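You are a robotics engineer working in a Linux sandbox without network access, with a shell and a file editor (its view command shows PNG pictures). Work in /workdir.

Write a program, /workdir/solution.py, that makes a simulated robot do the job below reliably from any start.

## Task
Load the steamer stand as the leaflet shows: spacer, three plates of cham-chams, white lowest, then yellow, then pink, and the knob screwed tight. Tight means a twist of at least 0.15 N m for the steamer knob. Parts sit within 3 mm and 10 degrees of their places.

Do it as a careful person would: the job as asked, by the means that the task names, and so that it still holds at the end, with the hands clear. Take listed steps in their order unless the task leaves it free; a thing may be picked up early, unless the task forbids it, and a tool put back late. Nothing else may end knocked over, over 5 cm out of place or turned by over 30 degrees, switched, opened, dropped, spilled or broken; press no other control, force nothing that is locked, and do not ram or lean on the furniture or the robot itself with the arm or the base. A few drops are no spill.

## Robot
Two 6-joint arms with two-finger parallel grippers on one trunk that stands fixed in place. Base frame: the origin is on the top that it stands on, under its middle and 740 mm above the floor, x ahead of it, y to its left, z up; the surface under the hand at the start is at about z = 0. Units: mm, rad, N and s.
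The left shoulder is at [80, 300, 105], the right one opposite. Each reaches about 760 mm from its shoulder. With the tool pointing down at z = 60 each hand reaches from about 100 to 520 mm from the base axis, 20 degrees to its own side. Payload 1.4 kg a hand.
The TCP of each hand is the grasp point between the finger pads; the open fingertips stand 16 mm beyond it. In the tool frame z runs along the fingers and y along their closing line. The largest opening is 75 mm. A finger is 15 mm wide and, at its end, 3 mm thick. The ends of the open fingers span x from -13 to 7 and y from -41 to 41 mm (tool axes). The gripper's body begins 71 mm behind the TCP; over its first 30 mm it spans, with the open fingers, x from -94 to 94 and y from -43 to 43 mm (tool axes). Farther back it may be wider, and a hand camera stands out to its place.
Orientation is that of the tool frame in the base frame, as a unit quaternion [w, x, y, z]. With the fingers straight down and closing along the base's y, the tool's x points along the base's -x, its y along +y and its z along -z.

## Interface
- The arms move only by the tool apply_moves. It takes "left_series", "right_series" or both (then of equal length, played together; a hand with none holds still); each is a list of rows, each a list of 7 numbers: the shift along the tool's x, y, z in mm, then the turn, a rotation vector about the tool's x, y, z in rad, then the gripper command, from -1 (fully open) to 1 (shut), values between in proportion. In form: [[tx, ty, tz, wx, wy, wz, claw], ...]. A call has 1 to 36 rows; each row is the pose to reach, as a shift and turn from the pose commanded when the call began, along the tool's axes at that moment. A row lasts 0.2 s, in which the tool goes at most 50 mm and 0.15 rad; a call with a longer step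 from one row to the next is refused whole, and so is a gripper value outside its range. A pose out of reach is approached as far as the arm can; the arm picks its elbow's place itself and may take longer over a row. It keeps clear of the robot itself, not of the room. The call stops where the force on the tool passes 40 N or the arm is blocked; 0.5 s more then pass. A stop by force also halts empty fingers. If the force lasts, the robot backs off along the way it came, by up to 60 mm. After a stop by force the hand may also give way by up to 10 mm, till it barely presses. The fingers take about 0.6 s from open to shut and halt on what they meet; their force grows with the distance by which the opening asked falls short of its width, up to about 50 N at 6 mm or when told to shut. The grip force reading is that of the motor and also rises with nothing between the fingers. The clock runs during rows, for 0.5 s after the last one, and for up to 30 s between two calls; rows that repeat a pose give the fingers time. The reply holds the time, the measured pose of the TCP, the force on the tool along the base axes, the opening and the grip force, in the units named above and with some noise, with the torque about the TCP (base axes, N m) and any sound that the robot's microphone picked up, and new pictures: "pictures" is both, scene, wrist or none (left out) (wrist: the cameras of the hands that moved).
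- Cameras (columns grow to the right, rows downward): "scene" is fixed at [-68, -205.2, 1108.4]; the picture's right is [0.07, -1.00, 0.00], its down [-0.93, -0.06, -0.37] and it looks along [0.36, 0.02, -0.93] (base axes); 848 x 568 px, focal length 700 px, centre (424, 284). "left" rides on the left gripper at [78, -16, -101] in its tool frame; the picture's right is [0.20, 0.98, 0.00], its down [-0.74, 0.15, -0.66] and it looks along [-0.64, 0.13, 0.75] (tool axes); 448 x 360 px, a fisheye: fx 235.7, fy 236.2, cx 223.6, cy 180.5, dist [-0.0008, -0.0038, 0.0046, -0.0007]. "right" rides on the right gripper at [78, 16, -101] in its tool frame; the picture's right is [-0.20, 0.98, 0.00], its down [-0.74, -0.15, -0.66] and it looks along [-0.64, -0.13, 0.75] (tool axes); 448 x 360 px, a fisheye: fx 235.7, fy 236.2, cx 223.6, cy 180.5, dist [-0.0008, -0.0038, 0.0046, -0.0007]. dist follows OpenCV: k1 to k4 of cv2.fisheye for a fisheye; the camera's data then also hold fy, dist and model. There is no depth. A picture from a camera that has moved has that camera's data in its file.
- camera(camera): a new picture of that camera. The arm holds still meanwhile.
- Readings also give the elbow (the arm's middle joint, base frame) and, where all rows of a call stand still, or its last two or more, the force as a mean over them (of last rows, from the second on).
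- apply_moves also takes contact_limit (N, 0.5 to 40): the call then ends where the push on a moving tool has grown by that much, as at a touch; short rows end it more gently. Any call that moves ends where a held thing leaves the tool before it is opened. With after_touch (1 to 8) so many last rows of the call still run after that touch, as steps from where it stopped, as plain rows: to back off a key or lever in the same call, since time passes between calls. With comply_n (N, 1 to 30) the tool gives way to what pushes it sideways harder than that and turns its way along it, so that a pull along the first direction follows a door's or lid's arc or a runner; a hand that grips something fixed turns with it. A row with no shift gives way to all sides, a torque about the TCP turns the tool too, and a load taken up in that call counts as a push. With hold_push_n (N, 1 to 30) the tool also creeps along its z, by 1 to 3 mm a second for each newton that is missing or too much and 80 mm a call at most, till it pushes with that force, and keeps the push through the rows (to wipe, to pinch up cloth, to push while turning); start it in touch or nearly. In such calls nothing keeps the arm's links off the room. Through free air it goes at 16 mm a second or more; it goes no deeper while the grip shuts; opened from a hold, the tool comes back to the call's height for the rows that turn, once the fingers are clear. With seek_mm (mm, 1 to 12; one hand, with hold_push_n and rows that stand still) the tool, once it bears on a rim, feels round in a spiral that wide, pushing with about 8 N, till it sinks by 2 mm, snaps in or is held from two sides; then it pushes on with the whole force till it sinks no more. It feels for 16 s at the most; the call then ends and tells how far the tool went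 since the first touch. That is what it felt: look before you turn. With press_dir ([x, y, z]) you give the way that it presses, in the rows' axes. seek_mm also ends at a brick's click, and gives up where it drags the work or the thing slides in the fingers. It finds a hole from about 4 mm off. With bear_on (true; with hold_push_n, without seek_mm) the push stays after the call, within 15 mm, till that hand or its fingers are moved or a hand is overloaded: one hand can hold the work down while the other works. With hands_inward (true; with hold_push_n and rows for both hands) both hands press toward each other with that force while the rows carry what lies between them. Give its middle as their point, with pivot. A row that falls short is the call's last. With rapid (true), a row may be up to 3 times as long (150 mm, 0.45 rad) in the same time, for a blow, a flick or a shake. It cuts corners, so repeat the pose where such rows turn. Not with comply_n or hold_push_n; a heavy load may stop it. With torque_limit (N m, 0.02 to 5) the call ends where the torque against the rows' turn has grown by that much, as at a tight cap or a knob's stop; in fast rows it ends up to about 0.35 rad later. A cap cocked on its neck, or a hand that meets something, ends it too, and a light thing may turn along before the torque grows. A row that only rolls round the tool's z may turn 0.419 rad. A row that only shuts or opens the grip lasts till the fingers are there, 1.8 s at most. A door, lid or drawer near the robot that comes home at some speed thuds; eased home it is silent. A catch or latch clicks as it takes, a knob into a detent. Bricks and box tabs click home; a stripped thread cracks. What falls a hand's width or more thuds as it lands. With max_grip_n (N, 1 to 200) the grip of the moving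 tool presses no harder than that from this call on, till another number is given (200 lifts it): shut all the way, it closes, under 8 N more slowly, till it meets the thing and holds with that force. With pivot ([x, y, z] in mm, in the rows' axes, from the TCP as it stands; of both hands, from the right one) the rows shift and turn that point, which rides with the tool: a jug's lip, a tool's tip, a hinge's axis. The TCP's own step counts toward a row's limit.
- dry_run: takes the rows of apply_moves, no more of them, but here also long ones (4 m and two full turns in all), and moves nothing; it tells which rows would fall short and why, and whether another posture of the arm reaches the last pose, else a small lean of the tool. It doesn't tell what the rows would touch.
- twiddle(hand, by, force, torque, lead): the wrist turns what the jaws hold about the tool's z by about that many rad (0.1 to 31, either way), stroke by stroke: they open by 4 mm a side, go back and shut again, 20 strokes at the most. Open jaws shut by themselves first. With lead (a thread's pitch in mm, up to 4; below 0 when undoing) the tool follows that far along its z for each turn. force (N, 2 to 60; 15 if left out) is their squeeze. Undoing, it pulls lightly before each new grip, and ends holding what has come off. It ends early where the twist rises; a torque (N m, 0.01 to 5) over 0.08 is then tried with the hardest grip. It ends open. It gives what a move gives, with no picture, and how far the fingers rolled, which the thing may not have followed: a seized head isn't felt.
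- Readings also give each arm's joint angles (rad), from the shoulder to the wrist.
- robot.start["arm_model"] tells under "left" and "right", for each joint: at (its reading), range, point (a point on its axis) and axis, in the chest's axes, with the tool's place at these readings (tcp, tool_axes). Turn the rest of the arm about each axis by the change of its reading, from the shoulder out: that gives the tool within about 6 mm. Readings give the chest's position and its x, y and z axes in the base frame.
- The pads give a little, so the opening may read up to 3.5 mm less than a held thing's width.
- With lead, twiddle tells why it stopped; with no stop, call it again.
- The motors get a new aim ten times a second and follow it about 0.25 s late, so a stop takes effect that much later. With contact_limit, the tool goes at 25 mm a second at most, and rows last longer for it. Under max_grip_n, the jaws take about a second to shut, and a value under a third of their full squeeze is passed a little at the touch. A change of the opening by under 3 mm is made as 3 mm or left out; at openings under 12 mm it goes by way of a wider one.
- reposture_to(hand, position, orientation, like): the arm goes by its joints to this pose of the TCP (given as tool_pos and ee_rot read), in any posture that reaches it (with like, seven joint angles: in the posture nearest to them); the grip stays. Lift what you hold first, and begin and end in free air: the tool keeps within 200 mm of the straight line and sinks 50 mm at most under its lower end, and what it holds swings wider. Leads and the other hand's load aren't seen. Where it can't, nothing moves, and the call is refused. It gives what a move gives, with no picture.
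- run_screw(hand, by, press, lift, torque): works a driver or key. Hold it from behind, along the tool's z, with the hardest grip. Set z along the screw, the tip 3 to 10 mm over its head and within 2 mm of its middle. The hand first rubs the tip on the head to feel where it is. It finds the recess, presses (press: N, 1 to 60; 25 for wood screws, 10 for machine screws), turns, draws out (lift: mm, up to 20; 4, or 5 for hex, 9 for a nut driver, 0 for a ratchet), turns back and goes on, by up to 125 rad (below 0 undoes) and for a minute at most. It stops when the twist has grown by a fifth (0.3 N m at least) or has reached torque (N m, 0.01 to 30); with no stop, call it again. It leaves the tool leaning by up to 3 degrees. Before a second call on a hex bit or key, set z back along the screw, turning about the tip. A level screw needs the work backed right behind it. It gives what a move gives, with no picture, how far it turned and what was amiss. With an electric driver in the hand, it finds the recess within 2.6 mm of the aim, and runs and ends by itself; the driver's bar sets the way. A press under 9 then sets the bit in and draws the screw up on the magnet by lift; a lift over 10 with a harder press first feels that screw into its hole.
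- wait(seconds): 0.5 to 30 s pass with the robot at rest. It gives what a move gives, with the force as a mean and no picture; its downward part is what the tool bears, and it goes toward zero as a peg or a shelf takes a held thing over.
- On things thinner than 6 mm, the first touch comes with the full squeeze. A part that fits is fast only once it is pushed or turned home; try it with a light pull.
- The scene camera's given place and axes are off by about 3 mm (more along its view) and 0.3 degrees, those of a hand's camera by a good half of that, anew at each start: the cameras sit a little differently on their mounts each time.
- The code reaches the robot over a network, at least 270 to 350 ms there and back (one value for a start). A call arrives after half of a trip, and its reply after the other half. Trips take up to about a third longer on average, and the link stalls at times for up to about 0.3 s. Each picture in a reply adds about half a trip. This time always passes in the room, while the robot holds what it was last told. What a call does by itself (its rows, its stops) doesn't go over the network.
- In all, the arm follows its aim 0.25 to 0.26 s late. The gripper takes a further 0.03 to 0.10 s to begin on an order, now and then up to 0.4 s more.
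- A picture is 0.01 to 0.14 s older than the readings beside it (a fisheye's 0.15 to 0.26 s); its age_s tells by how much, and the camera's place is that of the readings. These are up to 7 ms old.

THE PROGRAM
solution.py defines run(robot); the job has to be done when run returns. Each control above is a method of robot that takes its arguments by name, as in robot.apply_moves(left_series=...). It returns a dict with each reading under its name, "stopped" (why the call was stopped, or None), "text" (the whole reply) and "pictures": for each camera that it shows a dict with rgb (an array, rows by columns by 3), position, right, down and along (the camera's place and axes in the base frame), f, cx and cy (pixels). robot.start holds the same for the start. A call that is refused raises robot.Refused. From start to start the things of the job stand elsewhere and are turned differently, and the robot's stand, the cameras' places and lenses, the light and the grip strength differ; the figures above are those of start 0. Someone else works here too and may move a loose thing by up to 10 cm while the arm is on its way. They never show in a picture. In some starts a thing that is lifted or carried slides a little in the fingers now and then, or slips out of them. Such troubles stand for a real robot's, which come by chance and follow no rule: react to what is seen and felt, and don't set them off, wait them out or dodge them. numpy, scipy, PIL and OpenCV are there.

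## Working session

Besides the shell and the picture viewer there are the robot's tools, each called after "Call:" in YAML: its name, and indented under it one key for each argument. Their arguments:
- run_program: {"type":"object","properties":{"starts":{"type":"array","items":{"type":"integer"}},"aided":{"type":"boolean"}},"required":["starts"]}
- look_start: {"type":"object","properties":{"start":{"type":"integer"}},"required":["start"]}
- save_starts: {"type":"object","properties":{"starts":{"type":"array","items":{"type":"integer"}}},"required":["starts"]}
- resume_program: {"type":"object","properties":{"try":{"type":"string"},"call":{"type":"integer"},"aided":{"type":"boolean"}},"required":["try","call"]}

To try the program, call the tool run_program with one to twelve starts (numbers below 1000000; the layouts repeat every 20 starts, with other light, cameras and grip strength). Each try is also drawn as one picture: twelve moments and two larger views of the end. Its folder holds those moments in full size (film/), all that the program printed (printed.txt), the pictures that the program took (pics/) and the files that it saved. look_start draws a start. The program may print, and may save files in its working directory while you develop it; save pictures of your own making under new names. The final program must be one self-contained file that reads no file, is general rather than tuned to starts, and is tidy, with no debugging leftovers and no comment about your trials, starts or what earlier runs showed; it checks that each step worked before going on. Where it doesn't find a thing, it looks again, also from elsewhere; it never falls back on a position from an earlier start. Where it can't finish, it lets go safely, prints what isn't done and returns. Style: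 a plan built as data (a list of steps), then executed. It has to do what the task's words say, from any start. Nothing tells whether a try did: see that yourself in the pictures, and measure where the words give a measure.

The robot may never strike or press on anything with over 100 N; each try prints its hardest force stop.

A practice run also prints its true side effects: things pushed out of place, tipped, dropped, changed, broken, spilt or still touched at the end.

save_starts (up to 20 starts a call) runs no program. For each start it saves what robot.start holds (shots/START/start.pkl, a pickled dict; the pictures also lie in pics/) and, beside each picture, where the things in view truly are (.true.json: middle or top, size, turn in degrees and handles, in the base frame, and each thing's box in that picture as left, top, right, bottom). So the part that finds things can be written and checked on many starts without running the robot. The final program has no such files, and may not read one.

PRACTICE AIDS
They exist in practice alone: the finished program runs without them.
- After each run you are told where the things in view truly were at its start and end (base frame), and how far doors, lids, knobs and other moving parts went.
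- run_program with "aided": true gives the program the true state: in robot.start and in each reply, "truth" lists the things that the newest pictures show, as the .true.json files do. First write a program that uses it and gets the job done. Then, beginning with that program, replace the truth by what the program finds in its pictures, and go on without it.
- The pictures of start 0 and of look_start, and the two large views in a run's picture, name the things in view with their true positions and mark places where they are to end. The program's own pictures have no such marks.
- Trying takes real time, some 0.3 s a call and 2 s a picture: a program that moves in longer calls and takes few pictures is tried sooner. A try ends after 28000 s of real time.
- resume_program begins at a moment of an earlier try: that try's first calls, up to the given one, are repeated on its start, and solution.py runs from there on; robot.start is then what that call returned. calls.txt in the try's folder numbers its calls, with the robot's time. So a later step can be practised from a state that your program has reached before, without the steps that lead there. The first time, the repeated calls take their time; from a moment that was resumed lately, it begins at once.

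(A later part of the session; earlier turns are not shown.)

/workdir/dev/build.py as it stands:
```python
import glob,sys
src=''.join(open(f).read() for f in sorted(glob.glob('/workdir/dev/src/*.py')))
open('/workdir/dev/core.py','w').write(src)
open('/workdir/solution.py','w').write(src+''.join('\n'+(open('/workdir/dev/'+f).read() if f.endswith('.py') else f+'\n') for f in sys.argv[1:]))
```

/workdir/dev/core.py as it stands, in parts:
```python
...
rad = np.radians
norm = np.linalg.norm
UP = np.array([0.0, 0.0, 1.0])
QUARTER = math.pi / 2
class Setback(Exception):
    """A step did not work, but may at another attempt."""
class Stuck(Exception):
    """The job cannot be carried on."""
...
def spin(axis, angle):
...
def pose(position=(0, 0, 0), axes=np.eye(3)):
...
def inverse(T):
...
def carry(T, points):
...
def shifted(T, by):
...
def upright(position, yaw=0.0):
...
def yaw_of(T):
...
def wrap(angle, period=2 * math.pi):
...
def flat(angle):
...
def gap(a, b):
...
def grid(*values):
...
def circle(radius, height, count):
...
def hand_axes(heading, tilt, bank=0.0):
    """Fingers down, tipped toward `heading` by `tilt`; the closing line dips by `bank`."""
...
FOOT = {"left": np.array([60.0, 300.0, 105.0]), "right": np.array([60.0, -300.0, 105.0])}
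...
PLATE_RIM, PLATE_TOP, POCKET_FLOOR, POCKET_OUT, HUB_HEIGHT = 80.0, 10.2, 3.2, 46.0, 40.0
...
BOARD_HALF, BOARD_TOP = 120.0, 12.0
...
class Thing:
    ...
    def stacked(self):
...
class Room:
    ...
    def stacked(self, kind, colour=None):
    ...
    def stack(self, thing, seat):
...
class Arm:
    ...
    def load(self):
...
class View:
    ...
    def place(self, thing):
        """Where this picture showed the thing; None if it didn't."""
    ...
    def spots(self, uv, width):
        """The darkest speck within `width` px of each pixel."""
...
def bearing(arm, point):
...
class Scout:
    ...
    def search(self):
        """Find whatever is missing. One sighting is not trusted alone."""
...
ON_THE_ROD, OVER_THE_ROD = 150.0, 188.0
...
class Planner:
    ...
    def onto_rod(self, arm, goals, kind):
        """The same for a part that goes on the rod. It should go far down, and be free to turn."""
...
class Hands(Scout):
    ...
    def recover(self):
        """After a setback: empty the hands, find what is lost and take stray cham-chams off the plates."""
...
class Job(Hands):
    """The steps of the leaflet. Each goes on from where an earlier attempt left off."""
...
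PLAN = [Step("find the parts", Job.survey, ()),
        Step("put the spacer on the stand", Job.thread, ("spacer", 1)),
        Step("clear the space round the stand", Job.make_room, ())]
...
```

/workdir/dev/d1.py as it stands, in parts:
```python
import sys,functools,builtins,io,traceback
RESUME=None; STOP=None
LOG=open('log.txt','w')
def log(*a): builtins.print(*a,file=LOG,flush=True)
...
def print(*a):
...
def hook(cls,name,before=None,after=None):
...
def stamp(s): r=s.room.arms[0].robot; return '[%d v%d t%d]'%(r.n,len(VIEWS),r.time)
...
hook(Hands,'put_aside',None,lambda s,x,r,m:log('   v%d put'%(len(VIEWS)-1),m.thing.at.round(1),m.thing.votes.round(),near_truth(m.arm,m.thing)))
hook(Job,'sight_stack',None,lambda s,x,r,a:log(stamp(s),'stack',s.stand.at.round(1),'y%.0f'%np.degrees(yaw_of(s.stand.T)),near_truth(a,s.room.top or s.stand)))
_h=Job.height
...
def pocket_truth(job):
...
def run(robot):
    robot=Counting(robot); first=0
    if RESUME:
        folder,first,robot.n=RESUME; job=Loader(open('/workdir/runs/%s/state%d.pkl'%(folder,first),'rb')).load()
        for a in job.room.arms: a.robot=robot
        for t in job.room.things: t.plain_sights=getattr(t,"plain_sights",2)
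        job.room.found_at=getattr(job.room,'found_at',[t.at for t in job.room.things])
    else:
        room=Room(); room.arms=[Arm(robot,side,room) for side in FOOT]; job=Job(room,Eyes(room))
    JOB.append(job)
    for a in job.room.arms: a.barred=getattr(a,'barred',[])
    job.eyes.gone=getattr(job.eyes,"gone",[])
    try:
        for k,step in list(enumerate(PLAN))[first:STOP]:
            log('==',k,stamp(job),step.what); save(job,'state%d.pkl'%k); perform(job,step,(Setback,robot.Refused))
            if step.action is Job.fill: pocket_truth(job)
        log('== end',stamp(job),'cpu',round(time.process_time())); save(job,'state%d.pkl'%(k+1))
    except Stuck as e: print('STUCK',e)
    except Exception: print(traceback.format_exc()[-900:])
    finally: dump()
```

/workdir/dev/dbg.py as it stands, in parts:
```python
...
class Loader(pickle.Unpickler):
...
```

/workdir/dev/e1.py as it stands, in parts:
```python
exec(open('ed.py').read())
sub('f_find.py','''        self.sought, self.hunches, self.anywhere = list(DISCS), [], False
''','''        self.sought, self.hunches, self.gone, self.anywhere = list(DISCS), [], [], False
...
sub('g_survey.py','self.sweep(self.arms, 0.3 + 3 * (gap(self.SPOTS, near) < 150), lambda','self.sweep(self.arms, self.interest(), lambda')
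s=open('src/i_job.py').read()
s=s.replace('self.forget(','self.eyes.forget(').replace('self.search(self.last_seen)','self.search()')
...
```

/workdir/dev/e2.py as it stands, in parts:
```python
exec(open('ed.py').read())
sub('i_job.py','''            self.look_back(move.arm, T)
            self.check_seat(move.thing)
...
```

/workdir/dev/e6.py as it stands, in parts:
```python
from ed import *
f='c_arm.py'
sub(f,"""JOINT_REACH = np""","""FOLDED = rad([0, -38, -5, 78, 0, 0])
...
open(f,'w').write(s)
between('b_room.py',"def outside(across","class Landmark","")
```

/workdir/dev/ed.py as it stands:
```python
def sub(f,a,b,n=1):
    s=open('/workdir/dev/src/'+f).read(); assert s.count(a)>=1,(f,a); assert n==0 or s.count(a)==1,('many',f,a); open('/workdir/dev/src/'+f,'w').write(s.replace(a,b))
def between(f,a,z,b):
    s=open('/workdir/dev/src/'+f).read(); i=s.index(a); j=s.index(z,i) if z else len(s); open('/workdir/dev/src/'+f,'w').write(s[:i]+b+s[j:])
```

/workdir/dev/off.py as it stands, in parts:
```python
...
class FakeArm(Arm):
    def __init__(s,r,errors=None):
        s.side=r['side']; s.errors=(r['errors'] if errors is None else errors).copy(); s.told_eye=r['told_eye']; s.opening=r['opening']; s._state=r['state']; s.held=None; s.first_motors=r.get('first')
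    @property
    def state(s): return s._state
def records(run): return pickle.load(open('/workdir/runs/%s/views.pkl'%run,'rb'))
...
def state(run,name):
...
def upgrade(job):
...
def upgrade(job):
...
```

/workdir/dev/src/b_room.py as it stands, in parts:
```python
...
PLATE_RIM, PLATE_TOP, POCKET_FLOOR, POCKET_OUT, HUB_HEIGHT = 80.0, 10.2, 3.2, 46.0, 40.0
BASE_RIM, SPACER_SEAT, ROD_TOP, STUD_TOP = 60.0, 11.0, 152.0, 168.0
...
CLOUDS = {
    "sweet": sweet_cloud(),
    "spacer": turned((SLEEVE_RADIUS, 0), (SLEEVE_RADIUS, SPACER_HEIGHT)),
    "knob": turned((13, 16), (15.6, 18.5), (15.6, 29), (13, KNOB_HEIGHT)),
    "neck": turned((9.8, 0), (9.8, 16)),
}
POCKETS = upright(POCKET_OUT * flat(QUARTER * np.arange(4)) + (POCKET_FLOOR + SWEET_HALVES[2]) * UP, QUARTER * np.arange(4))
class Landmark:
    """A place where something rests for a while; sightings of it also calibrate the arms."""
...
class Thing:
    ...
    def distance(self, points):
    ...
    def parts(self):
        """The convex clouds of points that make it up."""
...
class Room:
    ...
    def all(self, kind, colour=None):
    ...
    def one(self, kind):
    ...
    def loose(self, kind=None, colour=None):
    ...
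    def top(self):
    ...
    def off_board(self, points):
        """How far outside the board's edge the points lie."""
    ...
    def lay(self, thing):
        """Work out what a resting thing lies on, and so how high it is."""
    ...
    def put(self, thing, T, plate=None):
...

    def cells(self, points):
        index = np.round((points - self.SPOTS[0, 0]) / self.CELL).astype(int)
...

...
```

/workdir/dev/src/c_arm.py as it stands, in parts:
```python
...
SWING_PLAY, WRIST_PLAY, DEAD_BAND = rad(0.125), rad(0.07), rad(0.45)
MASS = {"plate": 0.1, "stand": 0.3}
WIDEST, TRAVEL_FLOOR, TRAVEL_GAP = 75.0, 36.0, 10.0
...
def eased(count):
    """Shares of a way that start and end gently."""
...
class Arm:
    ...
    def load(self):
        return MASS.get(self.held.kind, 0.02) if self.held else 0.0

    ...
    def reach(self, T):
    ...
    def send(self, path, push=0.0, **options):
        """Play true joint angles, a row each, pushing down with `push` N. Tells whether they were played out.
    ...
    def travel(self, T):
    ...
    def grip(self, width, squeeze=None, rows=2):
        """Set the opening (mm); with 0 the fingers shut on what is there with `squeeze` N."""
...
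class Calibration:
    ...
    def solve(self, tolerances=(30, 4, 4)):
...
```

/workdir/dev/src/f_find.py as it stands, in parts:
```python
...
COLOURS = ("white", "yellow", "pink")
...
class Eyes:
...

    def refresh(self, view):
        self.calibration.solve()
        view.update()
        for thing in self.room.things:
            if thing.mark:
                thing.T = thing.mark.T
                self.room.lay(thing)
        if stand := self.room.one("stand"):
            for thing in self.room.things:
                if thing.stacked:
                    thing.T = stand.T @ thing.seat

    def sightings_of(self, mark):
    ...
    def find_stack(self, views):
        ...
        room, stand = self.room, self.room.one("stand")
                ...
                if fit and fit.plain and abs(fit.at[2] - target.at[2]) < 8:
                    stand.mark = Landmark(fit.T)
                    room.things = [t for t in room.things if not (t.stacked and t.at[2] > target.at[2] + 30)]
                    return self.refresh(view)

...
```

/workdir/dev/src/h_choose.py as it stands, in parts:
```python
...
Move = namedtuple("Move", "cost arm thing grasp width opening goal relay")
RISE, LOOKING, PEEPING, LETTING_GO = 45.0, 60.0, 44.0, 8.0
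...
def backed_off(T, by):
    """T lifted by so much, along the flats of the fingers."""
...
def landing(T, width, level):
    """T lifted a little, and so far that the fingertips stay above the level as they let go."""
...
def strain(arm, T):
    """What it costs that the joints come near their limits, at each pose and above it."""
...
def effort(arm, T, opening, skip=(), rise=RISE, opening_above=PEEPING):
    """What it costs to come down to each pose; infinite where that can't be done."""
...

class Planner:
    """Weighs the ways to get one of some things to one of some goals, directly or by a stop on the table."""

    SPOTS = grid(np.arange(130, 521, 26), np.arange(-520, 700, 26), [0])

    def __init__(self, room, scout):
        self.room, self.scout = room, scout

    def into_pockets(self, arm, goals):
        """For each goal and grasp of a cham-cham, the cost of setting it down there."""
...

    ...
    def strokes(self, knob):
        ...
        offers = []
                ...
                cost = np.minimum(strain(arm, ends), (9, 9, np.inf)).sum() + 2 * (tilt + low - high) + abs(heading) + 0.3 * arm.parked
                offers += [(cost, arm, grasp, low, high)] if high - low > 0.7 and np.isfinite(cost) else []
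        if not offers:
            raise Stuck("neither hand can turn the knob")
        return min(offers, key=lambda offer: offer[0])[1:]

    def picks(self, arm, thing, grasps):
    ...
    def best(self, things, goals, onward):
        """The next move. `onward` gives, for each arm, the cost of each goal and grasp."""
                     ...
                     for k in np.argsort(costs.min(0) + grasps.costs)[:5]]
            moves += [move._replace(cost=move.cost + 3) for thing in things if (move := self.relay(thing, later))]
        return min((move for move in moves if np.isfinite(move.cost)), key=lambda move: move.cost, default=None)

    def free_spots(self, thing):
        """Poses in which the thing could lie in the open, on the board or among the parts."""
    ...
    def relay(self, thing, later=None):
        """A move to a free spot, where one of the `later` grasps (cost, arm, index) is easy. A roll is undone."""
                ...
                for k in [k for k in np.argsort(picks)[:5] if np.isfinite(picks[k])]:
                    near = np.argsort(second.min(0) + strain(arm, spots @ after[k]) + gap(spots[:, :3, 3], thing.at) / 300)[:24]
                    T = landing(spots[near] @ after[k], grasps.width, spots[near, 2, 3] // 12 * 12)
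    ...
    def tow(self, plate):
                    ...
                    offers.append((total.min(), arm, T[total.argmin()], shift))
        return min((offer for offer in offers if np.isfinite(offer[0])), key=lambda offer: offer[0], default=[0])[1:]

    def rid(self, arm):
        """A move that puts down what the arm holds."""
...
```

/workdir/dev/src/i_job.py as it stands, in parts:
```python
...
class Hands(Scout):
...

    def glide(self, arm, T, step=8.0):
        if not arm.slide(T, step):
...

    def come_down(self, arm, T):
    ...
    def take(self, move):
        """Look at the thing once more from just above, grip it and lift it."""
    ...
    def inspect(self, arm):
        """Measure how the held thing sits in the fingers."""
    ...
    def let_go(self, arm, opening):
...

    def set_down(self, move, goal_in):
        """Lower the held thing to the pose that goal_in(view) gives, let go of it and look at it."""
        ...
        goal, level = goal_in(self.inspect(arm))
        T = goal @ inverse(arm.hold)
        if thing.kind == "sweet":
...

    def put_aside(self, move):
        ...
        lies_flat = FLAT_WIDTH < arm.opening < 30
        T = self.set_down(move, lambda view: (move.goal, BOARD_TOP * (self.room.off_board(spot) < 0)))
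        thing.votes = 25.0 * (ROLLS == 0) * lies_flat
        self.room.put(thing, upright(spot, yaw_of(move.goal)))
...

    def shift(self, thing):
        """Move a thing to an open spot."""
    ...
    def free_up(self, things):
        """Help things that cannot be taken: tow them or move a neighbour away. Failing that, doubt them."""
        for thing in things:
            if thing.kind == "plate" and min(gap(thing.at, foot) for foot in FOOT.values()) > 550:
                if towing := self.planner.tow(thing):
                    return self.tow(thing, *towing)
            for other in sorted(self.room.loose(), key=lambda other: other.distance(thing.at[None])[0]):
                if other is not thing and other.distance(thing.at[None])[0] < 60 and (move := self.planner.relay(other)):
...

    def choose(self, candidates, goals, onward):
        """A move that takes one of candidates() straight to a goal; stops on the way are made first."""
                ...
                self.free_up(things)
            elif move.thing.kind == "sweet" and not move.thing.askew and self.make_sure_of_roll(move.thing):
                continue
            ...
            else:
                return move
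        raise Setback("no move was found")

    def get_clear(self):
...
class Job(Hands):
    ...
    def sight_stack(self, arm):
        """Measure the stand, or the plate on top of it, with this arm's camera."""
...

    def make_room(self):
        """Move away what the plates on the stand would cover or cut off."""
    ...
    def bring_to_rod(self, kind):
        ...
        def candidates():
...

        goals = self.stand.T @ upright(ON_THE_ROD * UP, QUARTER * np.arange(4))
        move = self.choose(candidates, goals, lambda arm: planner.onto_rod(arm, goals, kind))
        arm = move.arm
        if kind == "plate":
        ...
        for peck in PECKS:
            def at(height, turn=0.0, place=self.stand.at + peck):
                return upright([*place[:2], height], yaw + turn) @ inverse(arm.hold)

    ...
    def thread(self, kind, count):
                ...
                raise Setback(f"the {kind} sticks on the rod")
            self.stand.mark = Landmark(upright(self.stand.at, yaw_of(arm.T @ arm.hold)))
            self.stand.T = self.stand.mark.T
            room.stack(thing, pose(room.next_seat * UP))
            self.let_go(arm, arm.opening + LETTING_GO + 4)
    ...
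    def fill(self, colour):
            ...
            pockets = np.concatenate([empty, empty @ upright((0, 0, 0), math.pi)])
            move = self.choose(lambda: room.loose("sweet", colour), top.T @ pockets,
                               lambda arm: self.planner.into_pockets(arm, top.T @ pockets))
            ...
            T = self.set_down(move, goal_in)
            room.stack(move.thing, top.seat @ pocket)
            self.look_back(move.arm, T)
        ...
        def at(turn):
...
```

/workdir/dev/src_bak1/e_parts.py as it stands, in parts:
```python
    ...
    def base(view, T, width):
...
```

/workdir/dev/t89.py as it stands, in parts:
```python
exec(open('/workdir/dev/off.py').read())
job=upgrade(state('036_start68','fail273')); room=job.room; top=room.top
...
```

```bash
cd /workdir/dev; cat > e3.py <<'E'
exec(open('ed.py').read())
between('h_choose.py','''                    near = np.argsort(second.min(0)''','''        return min((move for move in moves if np.isfinite(move.cost)), key=lambda move: move.cost, default=None)

    def tow''','''                    order = np.argsort(second.min(0) + strain(arm, spots @ after[k]) + gap(spots[:, :3, 3], thing.at) / 300)
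                    near = order[self.SAMPLE[self.SAMPLE < len(order)]]
                    T = landing(spots[near] @ after[k], grasps.width, spots[near, 2, 3] // BOARD_TOP * BOARD_TOP)
                    cost = picks[k] + effort(arm, T, grasps.width + LETTING_GO, [thing]) + gap(T[:, :3, 3], thing.at) / 300
                    for way, (onward, taker, g) in enumerate(later):
                        if (served := (second[:, near].argmin(0) == way) & np.isfinite(cost)).any():
                            cost[served] += onward + effort(taker, spots[near[served]] @ usual.poses[g], usual.opening, [thing])
                    goal = spots[near[cost.argmin()]] @ pose((0, 0, 0), spin(0, -roll))
                    moves.append(Move(cost.min(), arm, thing, grasps.poses[k], *grasps[2:], goal, True))
''')
sub('h_choose.py','''    SPOTS = grid(np.arange(130, 521, 26), np.arange(-520, 700, 26), [0])
''','''    SPOTS = grid(np.arange(130, 521, 26), np.arange(-520, 700, 26), [0])
    SAMPLE = np.unique(np.geomspace(1, 600, 48).astype(int)) - 1
''')
sub('h_choose.py','''            moves += [move._replace(cost=move.cost + 3) for thing in things if (move := self.relay(thing, later))]
''','''            moves += [move._replace(cost=move.cost + 3) for thing in things if (move := self.relay(thing, later))]
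''')
E
python3 e3.py; python3 build.py; sed -i '/^g=GRASPS/,$d' t89.py; echo 't0=time.time(); m=job.planner.best([th],goals,on); print(m.cost,m.arm.side,m.goal[:3,3],time.time()-t0)' >> t89.py; python3 t89.py | cut -c1-100 | grep -v "^ "; python3 t71.py
```

```text
[array([361.,  30.,  48.]), array([314.,  76.,  48.]), array([405.,  78.,  48.])]
left 50 0.0 1
right 2 0.5419942616204187 32
[357.81 121.83  48.23] 2784 True Move(cost=np.float64(4.640220690860608), arm=<__main__.Arm object a
4.640220690860608 right [ 130. -130.   10.] 0.5199191570281982
1 spacer (145, 312) n4 left h36 t-18 b0 w18 cost 5.6 -> [208. 312.] own 5 own 3 in 2 out 4 0.5s
16 spacer (130, 242) n20 left h32 t-18 b0 w18 cost 3.7 -> [208. 208.] own 11 own 10 in 2 out 2 0.5s
16 white cham-cham (173, 328) n20 left h-48 t-0 b-8 w24 cost 0.5 -> [208. 338.] own 20 own 17 in 2 out 3 0.7s
19 spacer (156, 203) n218 left h75 t30 b0 w18 cost 0.2 -> [156. 182.] own 24 own 15 in 3 out 3 0.9s
19 yellow cham-cham (142, 334) n0 left h49 t-24 b0 w33 cost 24.1 -> [234. 338.] own 1 own 2 in 2 out 3 0.4s
12 pink cham-cham (159, 229) n9 left h2 t-16 b8 w24 cost 1.0 -> [182. 208.] own 12 own 22 in 2 out 4 0.4s
19 plate (524, 828) n0 0.0s
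19 plate (133, 482) n397 left h81 t35 b0 w18 cost 0.1 -> [130. 494.] own 61 own 75 in 2 out 4 1.0s
16 plate (129, 471) n386 left h68 t35 b0 w18 cost 0.2 -> [130. 494.] own 52 own 62 in 2 out 4 1.0s
14 plate (212, 255) n354 left h45 t35 b0 w18 cost 0.3 -> [260. 286.] own 27 own 36 in 2 out 3 0.7s
1 spacer (145, 312) n3 left h44 t-25 b0 w18 cost 6.6 -> [234. 338.] own 9 own 1 in 2 out 4 0.5s
16 spacer (130, 242) n20 left h32 t-18 b0 w18 cost 4.2 -> [182. 208.] own 12 own 9 in 2 out 2 0.5s
16 white cham-cham (173, 328) n17 left h-48 t-0 b-8 w24 cost 1.0 -> [208. 338.] own 19 own 16 in 2 out 4 0.5s
19 spacer (156, 203) n218 left h-82 t30 b0 w18 cost 0.7 -> [156. 182.] own 21 own 12 in 2 out 3 0.7s
19 yellow cham-cham (142, 334) n0 left h49 t-24 b0 w33 cost 24.4 -> [234. 338.] own 2 own 4 in 2 out 3 0.4s
12 pink cham-cham (159, 229) n11 left h2 t-16 b8 w24 cost 1.3 -> [182. 208.] own 14 own 24 in 2 out 3 0.5s
19 plate (524, 828) n0 0.0s
19 plate (133, 482) n398 left h81 t35 b0 w18 cost 0.6 -> [130. 494.] own 62 own 77 in 2 out 3 1.2s
16 plate (129, 471) n395 left h53 t35 b0 w18 cost 0.7 -> [130. 494.] own 54 own 66 in 2 out 3 1.3s
14 plate (212, 255) n356 left h45 t35 b0 w18 cost 0.8 -> [260. 286.] own 26 own 33 in 2 out 3 0.7s
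```

```bash
cd /workdir/dev; cat > e4.py <<'E'
exec(open('ed.py').read())
sub('h_choose.py','''    def rid(self, arm):''','''    def stand_aside(self, thing):
        """An arm, a pose with its fingertips at the stud, and a shift that takes the stand away from the thing."""
        room, stand, offers = self.room, self.room.one("stand"), []
        away = math.atan2(*(stand.at - thing.at)[1::-1])
        for turn, length in grid(rad(np.arange(-75, 76, 15)), (25, 45)):
            shift = length * flat(away + turn)
            rim = stand.at + shift + circle(BASE_RIM + 4, 0, 24)[0]
            near = [other.distance(stand.at + shift + 8 * UP) for other in room.loose() if other is not thing]
            if min(near + [room.off_board(rim).min() + BASE_RIM]) < BASE_RIM + 4 or room.heights[room.cells(rim)].any():
                continue
            crowding = sum(np.maximum(PLATE_RIM + 35 - np.array(near), 0)) / 8 - gap(stand.at + shift, thing.at) / 4
            for arm in self.scout.arms:
                heading, tilt = grid(rad(np.arange(-60, 61, 30)), rad([15, 25, 35])).T
                axes = hand_axes(bearing(arm, stand.at) + heading, tilt)
                T = pose(stand.at + (STUD_TOP - 2) * UP - 11 * axes[:, :, 2], axes)
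                cost = crowding + effort(arm, T, PEEPING, [stand]) + strain(arm, shifted(T, shift)) + np.abs(heading)
                offers.append((cost.min(), arm, T[cost.argmin()], shift))
        return cheapest(offers)

    def rid(self, arm):''')
sub('h_choose.py','''        return min((offer for offer in offers if np.isfinite(offer[0])), key=lambda offer: offer[0], default=[0])[1:]
''','''        return cheapest(offers)
''')
sub('h_choose.py','''class Planner:''','''def cheapest(offers):
    """Of tuples that begin with their cost, the rest of the best feasible one."""
    return min((offer for offer in offers if np.isfinite(offer[0])), key=lambda offer: offer[0], default=[0])[1:]


class Planner:''')
sub('h_choose.py','''                offers += [(cost, arm, grasp, low, high)] if high - low > 0.7 and np.isfinite(cost) else []
        if not offers:
            raise Stuck("neither hand can turn the knob")
        return min(offers, key=lambda offer: offer[0])[1:]''','''                offers += [(cost, arm, grasp, low, high)] * bool(high - low > 0.7)
        if not (best := cheapest(offers)):
            raise Stuck("neither hand can turn the knob")
        return best''')
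sub('i_job.py','''    def shift(self, thing):''','''    def move_stand(self, arm, T, shift):
        """Take the stand by its stud, bear its weight and set it down a little way off."""
        stand, before = self.stand, self.stand.T
        weight = 9.81 * sum(MASS.get(thing.kind, SMALL_MASS) for thing in self.room.things if thing.stacked or thing is stand)
        self.sight_stack(arm)
        if gap(stand.at, before[:3, 3]) > 6:
            raise Setback("the stand is not where it was")
        T, arm.width = shifted(T, stand.at - before[:3, 3]), PEEPING
        arm.travel(backed_off(T, RISE))
        self.come_down(arm, T)
        if arm.grip(0, 200, 6) > 3:
            raised, along = np.r_[eased(10), np.ones(20), 1 - eased(10)], np.r_[np.zeros(12), eased(16), np.ones(12)]
            arm.send(arm.reach(shifted(T, np.outer(along, shift) + np.outer(raised, 8 * UP))), -weight * raised)
            self.eyes.relocate(shifted(stand.T, (arm.T - T)[:3, 3] * (1, 1, 0)))
        self.let_go(arm, PEEPING)
        self.sight_stack(arm)

    def shift(self, thing):''')
sub('i_job.py','''        for thing in things:
            if thing.kind == "plate" and min(gap''','''        for thing in things:
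            if self.room.top and gap(thing.parts()[0], self.stand.at).min() < PLATE_RIM + 35 and not thing.plate:
                if moving := self.planner.stand_aside(thing):
                    return self.move_stand(*moving)
            if thing.kind == "plate" and min(gap''')
sub('i_job.py','"""Help things that cannot be taken: tow them or move a neighbour away. Failing that, doubt them."""','"""Help things that cannot be taken: tow them, or move the stand or a neighbour away. Failing that, doubt them."""')
s=open('src/i_job.py').read()
i=s.index('    @property\n    def stand(self):'); j=s.index('    def make_room'); blk=s[i:j]
s=s[:i]+s[j:]; s=s.replace('    def glide(self, arm, T',blk+'    def glide(self, arm, T')
s=s.replace('''            self.stand.mark = Landmark(upright(self.stand.at, yaw_of(arm.T @ arm.hold)))
            self.stand.T = self.stand.mark.T
''','''            self.eyes.relocate(upright(self.stand.at, yaw_of(arm.T @ arm.hold)))
''')
open('src/i_job.py','w').write(s)
sub('c_arm.py','MASS = {"plate": 0.1, "stand": 0.3}','MASS, SMALL_MASS = {"plate": 0.1, "stand": 0.3}, 0.02')
sub('c_arm.py','MASS.get(self.held.kind, 0.02)','MASS.get(self.held.kind, SMALL_MASS)')
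sub('f_find.py','''    def refresh(self, view):
        self.calibration.solve()
        view.update()
        for thing in self.room.things:
            if thing.mark:
                thing.T = thing.mark.T
                self.room.lay(thing)
        if stand := self.room.one("stand"):
            for thing in self.room.things:
                if thing.stacked:
                    thing.T = stand.T @ thing.seat
''','''    def refresh(self, view):
        self.calibration.solve()
        view.update()
        self.room.update()
''')
sub('b_room.py','''    def cells(self, points):''','''    def move_stand(self, T):
        self.one("stand").mark = Landmark(T)
        self.update()

    def update(self):
        """Bring each thing to where its landmark, or the stand's, now is."""
        for thing in sorted(self.things, key=lambda thing: thing.stacked):
            if thing.mark:
                thing.T = thing.mark.T
                self.lay(thing)
            elif thing.stacked:
                thing.T = self.one("stand").T @ thing.seat

    def cells(self, points):''')
s=open('src/i_job.py').read().replace('self.eyes.relocate(','self.room.move_stand(').replace('def move_stand(self, arm','def carry_stand(self, arm').replace('self.move_stand(*moving)','self.carry_stand(*moving)'); open('src/i_job.py','w').write(s)
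sub('f_find.py','''                    stand.mark = Landmark(fit.T)
                    room.things = [t for t in room.things if not (t.stacked and t.at[2] > target.at[2] + 30)]
                    return self.refresh(view)''','''                    room.things = [t for t in room.things if not (t.stacked and t.at[2] > target.at[2] + 30)]
                    return room.move_stand(fit.T)''')
E
python3 e4.py; python3 build.py; cat > t90.py <<'E'
exec(open('/workdir/dev/off.py').read())
import collections
rng=np.random.default_rng(int(sys.argv[1])); C=collections.Counter()
for run in sys.argv[3:]:
  for k in (4,6,8):
    for n in range(4):
        job=upgrade(state(run,k)); room=job.room; pl=job.planner; col=COLOURS[k//2-2]; th=room.loose('sweet',col)[0]; st=room.one('stand')
        for a in room.arms: a.opening=a.width=60
        while True:
            r=rng.uniform(*eval(sys.argv[2])); a=rng.uniform(0,7); p=st.at+r*flat(a)+10*UP; T=upright(p,rng.uniform(0,7)); P=carry(T,CLOUDS['sweet'][::7])
            if all(t.distance(P).min()>0 for t in room.things if t is not th and t.kind!='board') and room.heights[room.cells(p)]==0 and room.to_cards[room.cells(p)]>20 and min(gap(p,f) for f in FOOT.values())>110 and p[0]>80: break
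        room.put(th,T); room.update(); th.votes=50.*(np.arange(4)==rng.choice(4,p=[.7,.1,.1,.1])); log=''
        for it in range(4):
            goals=room.top.T@np.concatenate([POCKETS[:1],POCKETS[:1]@upright((0,0,0),math.pi)]); on={a:pl.into_pockets(a,goals) for a in job.arms}
            m=pl.best([th],goals,on)
            if m: log+='relay' if m.relay else 'direct'; break
            if gap(th.parts()[0],st.at).min()<PLATE_RIM+35 and (mv:=pl.stand_aside(th)): room.move_stand(shifted(st.T,mv[2])); log+='stand%d '%round(norm(mv[2])); continue
            for o in sorted(room.loose(),key=lambda o:o.distance(th.at[None])[0]):
                if o is not th and o.distance(th.at[None])[0]<60 and (m:=pl.relay(o)): room.put(o,upright(m.goal[:3,3],yaw_of(m.goal))); log+='other '; break
            else: log+='NONE'; break
        C[log]+=1
        if log not in('direct','relay','stand45 direct','stand45 relay'): print(run,k,'r%d az%d'%(r,np.degrees(wrap(a if isinstance(a,float) else math.atan2(*(p-st.at)[1::-1])))),p.round(),'stand',st.at.round(),log,flush=True)
print(C)
E
python3 t90.py 0 '(72,130)' 036_start62 036_start63 036_start64 > o1.txt & python3 t90.py 1 '(72,130)' 036_start65 036_start66 035_start59 > o2.txt; wait; cat o1.txt o2.txt
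```

```text
Counter({'relay': 16, 'direct': 10, 'stand45 direct': 6, 'stand45 relay': 4})
035_start59 8 r80 az27 [461. 416.  10.] stand [309. 418.   0.] stand45 stand45 relay
Counter({'relay': 13, 'stand45 relay': 9, 'stand45 direct': 7, 'direct': 6, 'stand45 stand45 relay': 1})
```

```bash
cd /workdir/dev; python3 - <<'E'
s=open('d1.py').read()
s=s.replace("folder,first,robot.n=RESUME; job=Loader(open('/workdir/runs/%s/state%d.pkl'%(folder,first),'rb')).load()","folder,first,robot.n=RESUME[:3]; job=Loader(open('/workdir/runs/%s/%s.pkl'%(folder,'fail%d'%robot.n if RESUME[3:] else 'state%d'%first),'rb')).load()")
s=s.replace("""    try:
        for k,step""","""    try:
        if RESUME and RESUME[3:]: PLAN[first]=PLAN[first]._replace(action=(lambda f:lambda job,*a:(ONCE and ONCE.pop() and job.recover(),f(job,*a)))(PLAN[first].action))
        for k,step""")
s=s.replace("RESUME=None; STOP=None","RESUME=None; STOP=None; ONCE=[1]")
s=s.replace("if step.action is Job.fill: pocket_truth(job)","if 'lay' in step.what: pocket_truth(job)")
s=s.replace("hook(Job,'sight_stack'","hook(Hands,'carry_stand',lambda s,a,T,d:log(stamp(s),'carry stand',a.side,s.stand.at.round(),d.round()))\nhook(Hands,'sight_stack'")
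open('d1.py','w').write(s)
E
python3 build.py dbg.py d1.py "RESUME=('036_start62',8,567,1)"; ls ../runs/036_start62/fail567.pkl; sed -n '564,569p' ../runs/036_start62/calls.txt | cut -c1-120
```

```text
../runs/036_start62/fail567.pkl
564 1227.7 s apply_moves
565 1229.7 s apply_moves
566 1233.6 s apply_moves
567 1234.7 s reposture_to
568 1236.2 s apply_moves
569 1237.6 s apply_moves
```

Call:
resume_program:
  try: "036_start62"
  call: 567
  aided: true

```text
start 62: the program ran to its end; ended at 1886 s after 232 calls; force stops 0; side effects: none; picture: runs/037_start62/film.png
truly, at the start (base frame, mm): steamer stand middle [343.0, 70.0, 84.0], turned -91.0 degrees; spacer sleeve middle [238.0, 18.0, 12.0], turned 56.0 degrees; steamer plate middle [338.0, 289.0, 20.0], turned -13.0 degrees; white cham-cham middle [498.0, -177.0, 10.0], turned 104.0 degrees; white cham-cham middle [145.0, -31.0, 10.0], turned 27.0 degrees; white cham-cham middle [294.0, -27.0, 10.0], turned -176.0 degrees; steamer plate middle [418.0, 510.0, 20.0], turned -156.0 degrees; yellow cham-cham middle [506.0, -270.0, 10.0], turned -170.0 degrees; yellow cham-cham middle [289.0, -231.0, 22.0], turned 16.0 degrees; yellow cham-cham middle [169.0, 144.0, 10.0], turned 18.0 degrees; yellow cham-cham middle [346.0, -82.0, 22.0], turned 49.0 degrees; steamer plate middle [577.0, 246.0, 20.0], turned -81.0 degrees; pink cham-cham middle [442.0, -210.0, 22.0], turned -106.0 degrees; pink cham-cham middle [211.0, -296.0, 10.0], turned 17.0 degrees; pink cham-cham middle [380.0, -205.0, 22.0], turned -151.0 degrees; pink cham-cham middle [463.0, -41.0, 10.0], turned -149.0 degrees
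truly, at the end (base frame, mm): steamer stand middle [370.0, 99.0, 84.0], turned -109.0 degrees; steamer plate middle [369.0, 99.0, 135.0], turned -20.0 degrees; white cham-cham middle [354.0, 60.0, 49.0], turned -108.0 degrees; white cham-cham middle [326.0, 113.0, 48.0], turned 161.0 degrees; steamer plate middle [369.0, 99.0, 95.0], turned 161.0 degrees; yellow cham-cham middle [321.0, 120.0, 88.0], turned -19.0 degrees; yellow cham-cham middle [418.0, 80.0, 88.0], turned -18.0 degrees; yellow cham-cham middle [357.0, 59.0, 89.0], turned 72.0 degrees; steamer plate middle [370.0, 99.0, 55.0], turned -108.0 degrees; pink cham-cham middle [353.0, 57.0, 129.0], turned -110.0 degrees; pink cham-cham middle [418.0, 85.0, 128.0], turned -20.0 degrees; pink cham-cham middle [323.0, 116.0, 128.0], turned 161.0 degrees; pink cham-cham middle [361.0, 126.0, 135.0], turned 69.0 degrees; steamer knob middle [370.0, 99.0, 171.0], turned -96.0 degrees; dough board middle [363.0, -180.0, 6.0], turned -90.0 degrees; tin cover middle [403.0, -475.0, 18.0], turned -90.0 degrees
A pink cham-cham seems to lie a little off its place and cannot be taken out again.
```

```bash
cd /workdir/runs/037_start62; grep -v "height\|down \[" log.txt | cut -c1-200 | head -50
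```

```text
== 8 [567 v0 t0] lay the pink cham-chams in it
[579 v4 t1261] confirm pink cham-cham [346. -13.  10.]
[581 v5 t1264] carry stand left [343.  70.   0.] [21. 40.  0.]
[585 v7 t1275] stack [342.9  69.6   0.1] y3 TRUE [343.  70. 115.] y2 t0
[599 v9 t1306] stack [357.6 101.8   0. ] y4 TRUE [358. 103. 115.] y4 t0
[603 v11 t1319] take left pink cham-cham at [346. -13.  10.] [  0. -28. -27. -32.] h-117 t-24 b0 -> [341. 116. 128.] h126 t-24 b0 w24 cost 1.0
   opening 23.7 6.3
   v12 in hand [ -0.4  -0.    0.5 -10.8  -3.6  -5.2] 23.7 est [340. 116. 175.] TRUE [341. 117. 174.] y93 t177
!! [631 v17 t1391] A pink cham-cham seems to lie a little off its place and cannot be taken out again.
   pocket 3 [ 1.  -0.5  0.8] y1 t0 
   pocket 0 [-0.9  1.6 -0.2] y0 t0 
   pocket 2 [ 1.1  1.5 -0.2] y2 t0 
   pocket 1 [-26.   18.    7.8] y-3 t171 BAD
== 9 [631 v17 t1391] set the knob on the stud
[631 v17 t1391] take left knob at [238.  77.  -0.]  h29 t50 b0 -> [363.  97. 150.] h15 t50 b0 w32 cost 0.9
   opening 31.1 25.6
[643 v20 t1420] stack [363.3  96.7   0.1] y3 TRUE [364.  98. 115.] y3 t0
   v20 in hand [0.1 0.2 1.4 0.  2.8 0.2] 31.1 est [363.  96. 188.] 
== 10 [655 v21 t1441] screw the knob tight
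   strokes left tilt 46 [-55.  55.]
[659 v23 t1451] stack [363.3  96.7   0.1] y3 TRUE [364.  98. 115.] y3 t0
   v23 knob 160.7 stand [363.3  96.7   0.1] y3.4 hand [363.2  96.7 187.5] True TRUE [364.  98. 115.] y3 t0
   v24 knob 160.4 stand [363.3  96.7   0. ] y3.4 hand [363.   96.7 187.1] True TRUE [364.  98. 115.] y2 t0
   v25 knob 160.1 stand [363.4  96.7   0. ] y3.4 hand [362.7  96.6 186.8] True TRUE [364.  98. 115.] y2 t1
   v26 knob 159.8 stand [363.4  96.7   0. ] y3.4 hand [363.8  96.4 186.3] True TRUE [364.  98. 115.] y2 t1
   v27 knob 159.5 stand [363.4  96.7   0. ] y3.4 hand [363.5  96.  185.4] True TRUE [364.  98. 115.] y2 t1
   v28 knob 159.2 stand [363.4  96.7   0. ] y3.4 hand [362.8  96.3 185.4] True TRUE [364.  98. 115.] y1 t1
   v29 knob 158.9 stand [363.4  96.7   0. ] y3.4 hand [363.2  96.4 184.9] True TRUE [364.  98. 115.] y1 t1
   v30 knob 158.6 stand [363.4  96.7  -0. ] y3.4 hand [363.6  96.1 184.3] True TRUE [364.  98. 115.] y0 t1
   v31 knob 158.3 stand [363.4  96.7  -0. ] y3.4 hand [363.3  96.  184.1] True TRUE [364.  98. 115.] y0 t1
   v32 knob 157.9 stand [363.5  96.7  -0. ] y3.4 hand [364.3  97.1 184.2] True TRUE [364.  98. 115.] y0 t1
   v33 knob 157.6 stand [363.5  96.7  -0. ] y3.4 hand [363.2  96.  183.8] True TRUE [364.  98. 115.] y0 t1
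   v34 knob 157.3 stand [363.5  96.7  -0. ] y3.4 hand [363.7  95.3 184. ] True TRUE [364.  98. 115.] y0 t1
   v35 knob 157.0 stand [363.5  96.7  -0. ] y3.4 hand [363.   95.9 183.3] True TRUE [364.  98. 115.] y0 t1
   v36 knob 156.7 stand [363.5  96.7  -0. ] y3.4 hand [363.4  95.7 183.3] True TRUE [364.  98. 115.] y-1 t1
   v37 knob 156.4 stand [363.5  96.7  -0. ] y3.4 hand [364.   96.1 182.8] True TRUE [364.  98. 115.] y-1 t1
   v38 knob 156.1 stand [363.5  96.7  -0. ] y3.4 hand [363.1  95.5 182. ] True TRUE [364.  98. 115.] y-1 t1
   [763] stopped in row 15 (left hand): the torque grew by the amount asked; the commanded pose is now the measured one
   v39 knob 155.9 stand [363.5  96.7  -0. ] y3.4 hand [364.   96.6 182. ] True TRUE [364.  98. 115.] y-1 t1
   [770] stopped in row 18 (left hand): the torque grew by the amount asked; the commanded pose is now the measured one
   v40 knob 155.6 stand [363.5  96.6  -0. ] y3.4 hand [362.9  96.2 182.8] True TRUE [364.  97. 115.] y0 t1
   [777] stopped in row 15 (left hand): the torque grew by the amount asked; the commanded pose is now the measured one
   v41 knob 155.4 stand [363.6  96.6  -0. ] y3.4 hand [363.1  96.3 181.7] True TRUE [364.  96. 115.] y0 t1
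   [784] stopped in row 18 (left hand): the torque grew by the amount asked; the commanded pose is now the measured one
   v42 knob 155.1 stand [363.6  93.5  -0. ] y3.4 hand [362.9  95.7 181. ] True TRUE [364.  95. 115.] y2 t1
   [792] stopped in row 16 (left hand): the torque grew by the amount asked; the commanded pose is now the measured one
   v43 knob 155.0 stand [368.5  97.7  -0. ] y-19.6 hand [363.2  93.3 181.7] True TRUE [369.  99. 115.] y-20 t0
== 11 [798 v44 t1881] take the hands away
== end [799 v44 t1885] cpu 16
```

View /workdir/runs/037_start62/film.png

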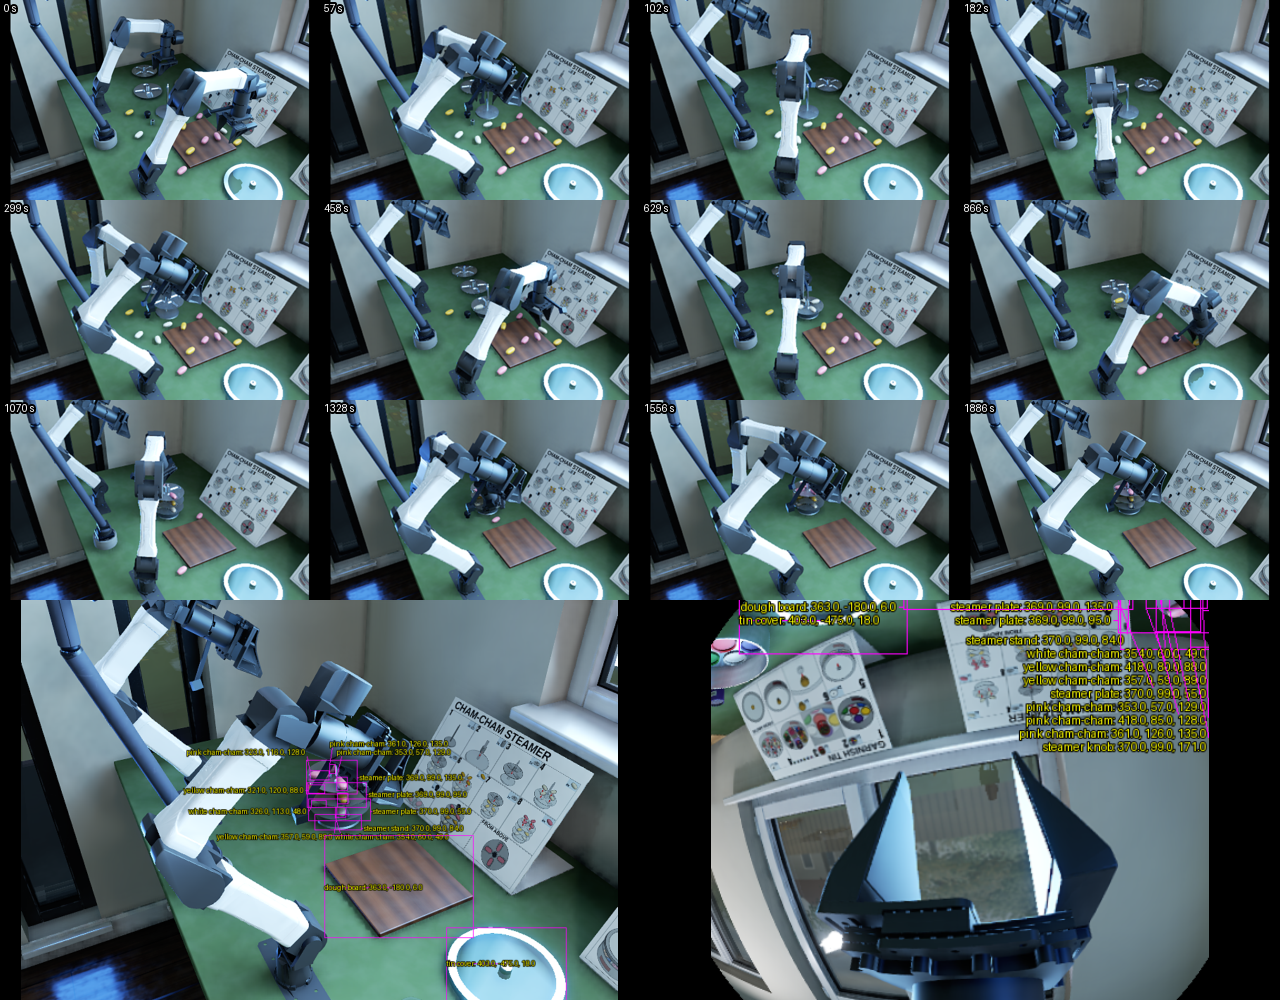

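```bash
cd /workdir/dev; cat > e5.py <<'E'
exec(open('ed.py').read())
between('i_job.py','''    def set_down(self, move, goal_in):''','''        T = goal @ inverse(arm.hold)''','''    def bring(self, move, goal):
        """Carry the held thing to just above its goal, and look at both."""
        move.arm.travel(backed_off(goal @ move.grasp, RISE + 2))
        return self.inspect(move.arm)

    def set_down(self, move, goal, level):
        """Lower the held thing to its goal with the fingertips above the level, and let go of it."""
        arm, thing = move.arm, move.thing
''')
sub('i_job.py','''        T = self.set_down(move, lambda view: (move.goal, BOARD_TOP * (self.room.off_board(spot) < 0)))
''','''        self.bring(move, move.goal)
        T = self.set_down(move, move.goal, BOARD_TOP * (self.room.off_board(spot) < 0))
''')
between('i_job.py','''    def choose(self, candidates''','''            elif move.thing.kind == "sweet"''','''    def choose(self, candidates, base, places, onward):
        """A move that takes one of candidates() straight to one of the places on the base, and that place.
        Stops on the way are made first."""
        for _ in range(8):
            self.search()
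            things, goals = candidates(), base.T @ places
            if not (move := self.planner.best(things, goals, {arm: onward(arm, goals) for arm in self.arms})):
                self.free_up(things)
''')
sub('i_job.py','''            else:
                return move
''','''            else:
                return move, places[norm(goals - move.goal, axis=(1, 2)).argmin()]
''')
sub('i_job.py','''        goals = self.stand.T @ upright(ON_THE_ROD * UP, QUARTER * np.arange(4))
        move = self.choose(candidates, goals, lambda arm: planner.onto_rod(arm, goals, kind))
''','''        move, place = self.choose(candidates, self.stand, upright(ON_THE_ROD * UP, QUARTER * np.arange(4)),
                                  lambda arm, goals: planner.onto_rod(arm, goals, kind))
''')
sub('i_job.py','''            def at(height, turn=0.0, place=self.stand.at + peck):
                return upright([*place[:2], height], yaw + turn) @ inverse(arm.hold)''','''            def at(height, turn=0.0, axis=self.stand.at + peck):
                return upright([*axis[:2], height], yaw + turn) @ inverse(arm.hold)''')
sub('i_job.py','''        move, place = self.choose(candidates, self.stand, upright(ON_THE_ROD * UP, QUARTER * np.arange(4)),
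                                  lambda arm, goals: planner.onto_rod(arm, goals, kind))
''','''        move, _ = self.choose(candidates, self.stand, upright(ON_THE_ROD * UP, QUARTER * np.arange(4)),
                              lambda arm, goals: planner.onto_rod(arm, goals, kind))
''')
between('i_job.py','''            move = self.choose(lambda: room.loose("sweet", colour)''','''            room.stack(move.thing, top.seat''','''            move, pocket = self.choose(lambda: room.loose("sweet", colour), top, pockets, self.planner.into_pockets)
            self.take(move)
            if top not in (view := self.bring(move, top.T @ pocket)).seen:
                self.sight_stack(move.arm)
                view = self.bring(move, top.T @ pocket)
            goal = (view.place(top) if top in view.seen else top.T) @ pocket
            T = self.set_down(move, goal, goal[2, 3] - pocket[2, 3] + PLATE_TOP)
''')
E
python3 e5.py; python3 build.py; cat > t91.py <<'E'
exec(open('/workdir/dev/off.py').read())
import collections
C=collections.Counter()
for run in sys.argv[1:]:
  for k in (5,7,9):
    job=upgrade(state(run,k)); room=job.room; o=''
    for a in room.arms: a.opening=a.width=60
    for th in [t for t in room.stacked('sweet') if t.at[2]>room.top.at[2]]:
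        seat=th.seat; room.put(th,th.T@pose((rad(0),3,0)),room.top); m=job.planner.relay(th); room.stack(th,seat); o+=' %s'%(m and (m.width,round(m.cost)),)
    print(run,k,o)
E
python3 t91.py 036_start63 036_start64 036_start65 035_start59
```

```text
036_start63 5  (24, 13) (24, 14) (24, 14) None
036_start63 7  (24, 13) (24, 13) (24, 14) (24, 14)
036_start63 9  (24, 13) (24, 13) (24, 14) None
036_start64 5  (24, 13) (24, 14) (24, 14) None
036_start64 7  (24, 13) (24, 13) (24, 13) (24, 13)
036_start64 9  (24, 13) (24, 14) (24, 13) (24, 13)
036_start65 5  None (24, 14) (24, 14) (24, 13)
036_start65 7  (24, 13) (24, 13) (24, 13) (24, 13)
036_start65 9  (24, 13) (24, 13) (24, 13) (24, 13)
035_start59 5  None (24, 13) (24, 13) (24, 14)
035_start59 7  (24, 13) (24, 13) (24, 13) (24, 13)
035_start59 9  (24, 14) None (24, 13) (24, 13)
```

```bash
cd /workdir/dev; python3 build.py dbg.py d1.py; python3 -c "
import ast;ast.parse(open('../solution.py').read())"; python3 -m pyflakes core.py 2>/dev/null | head
```

```text
(no output)
```

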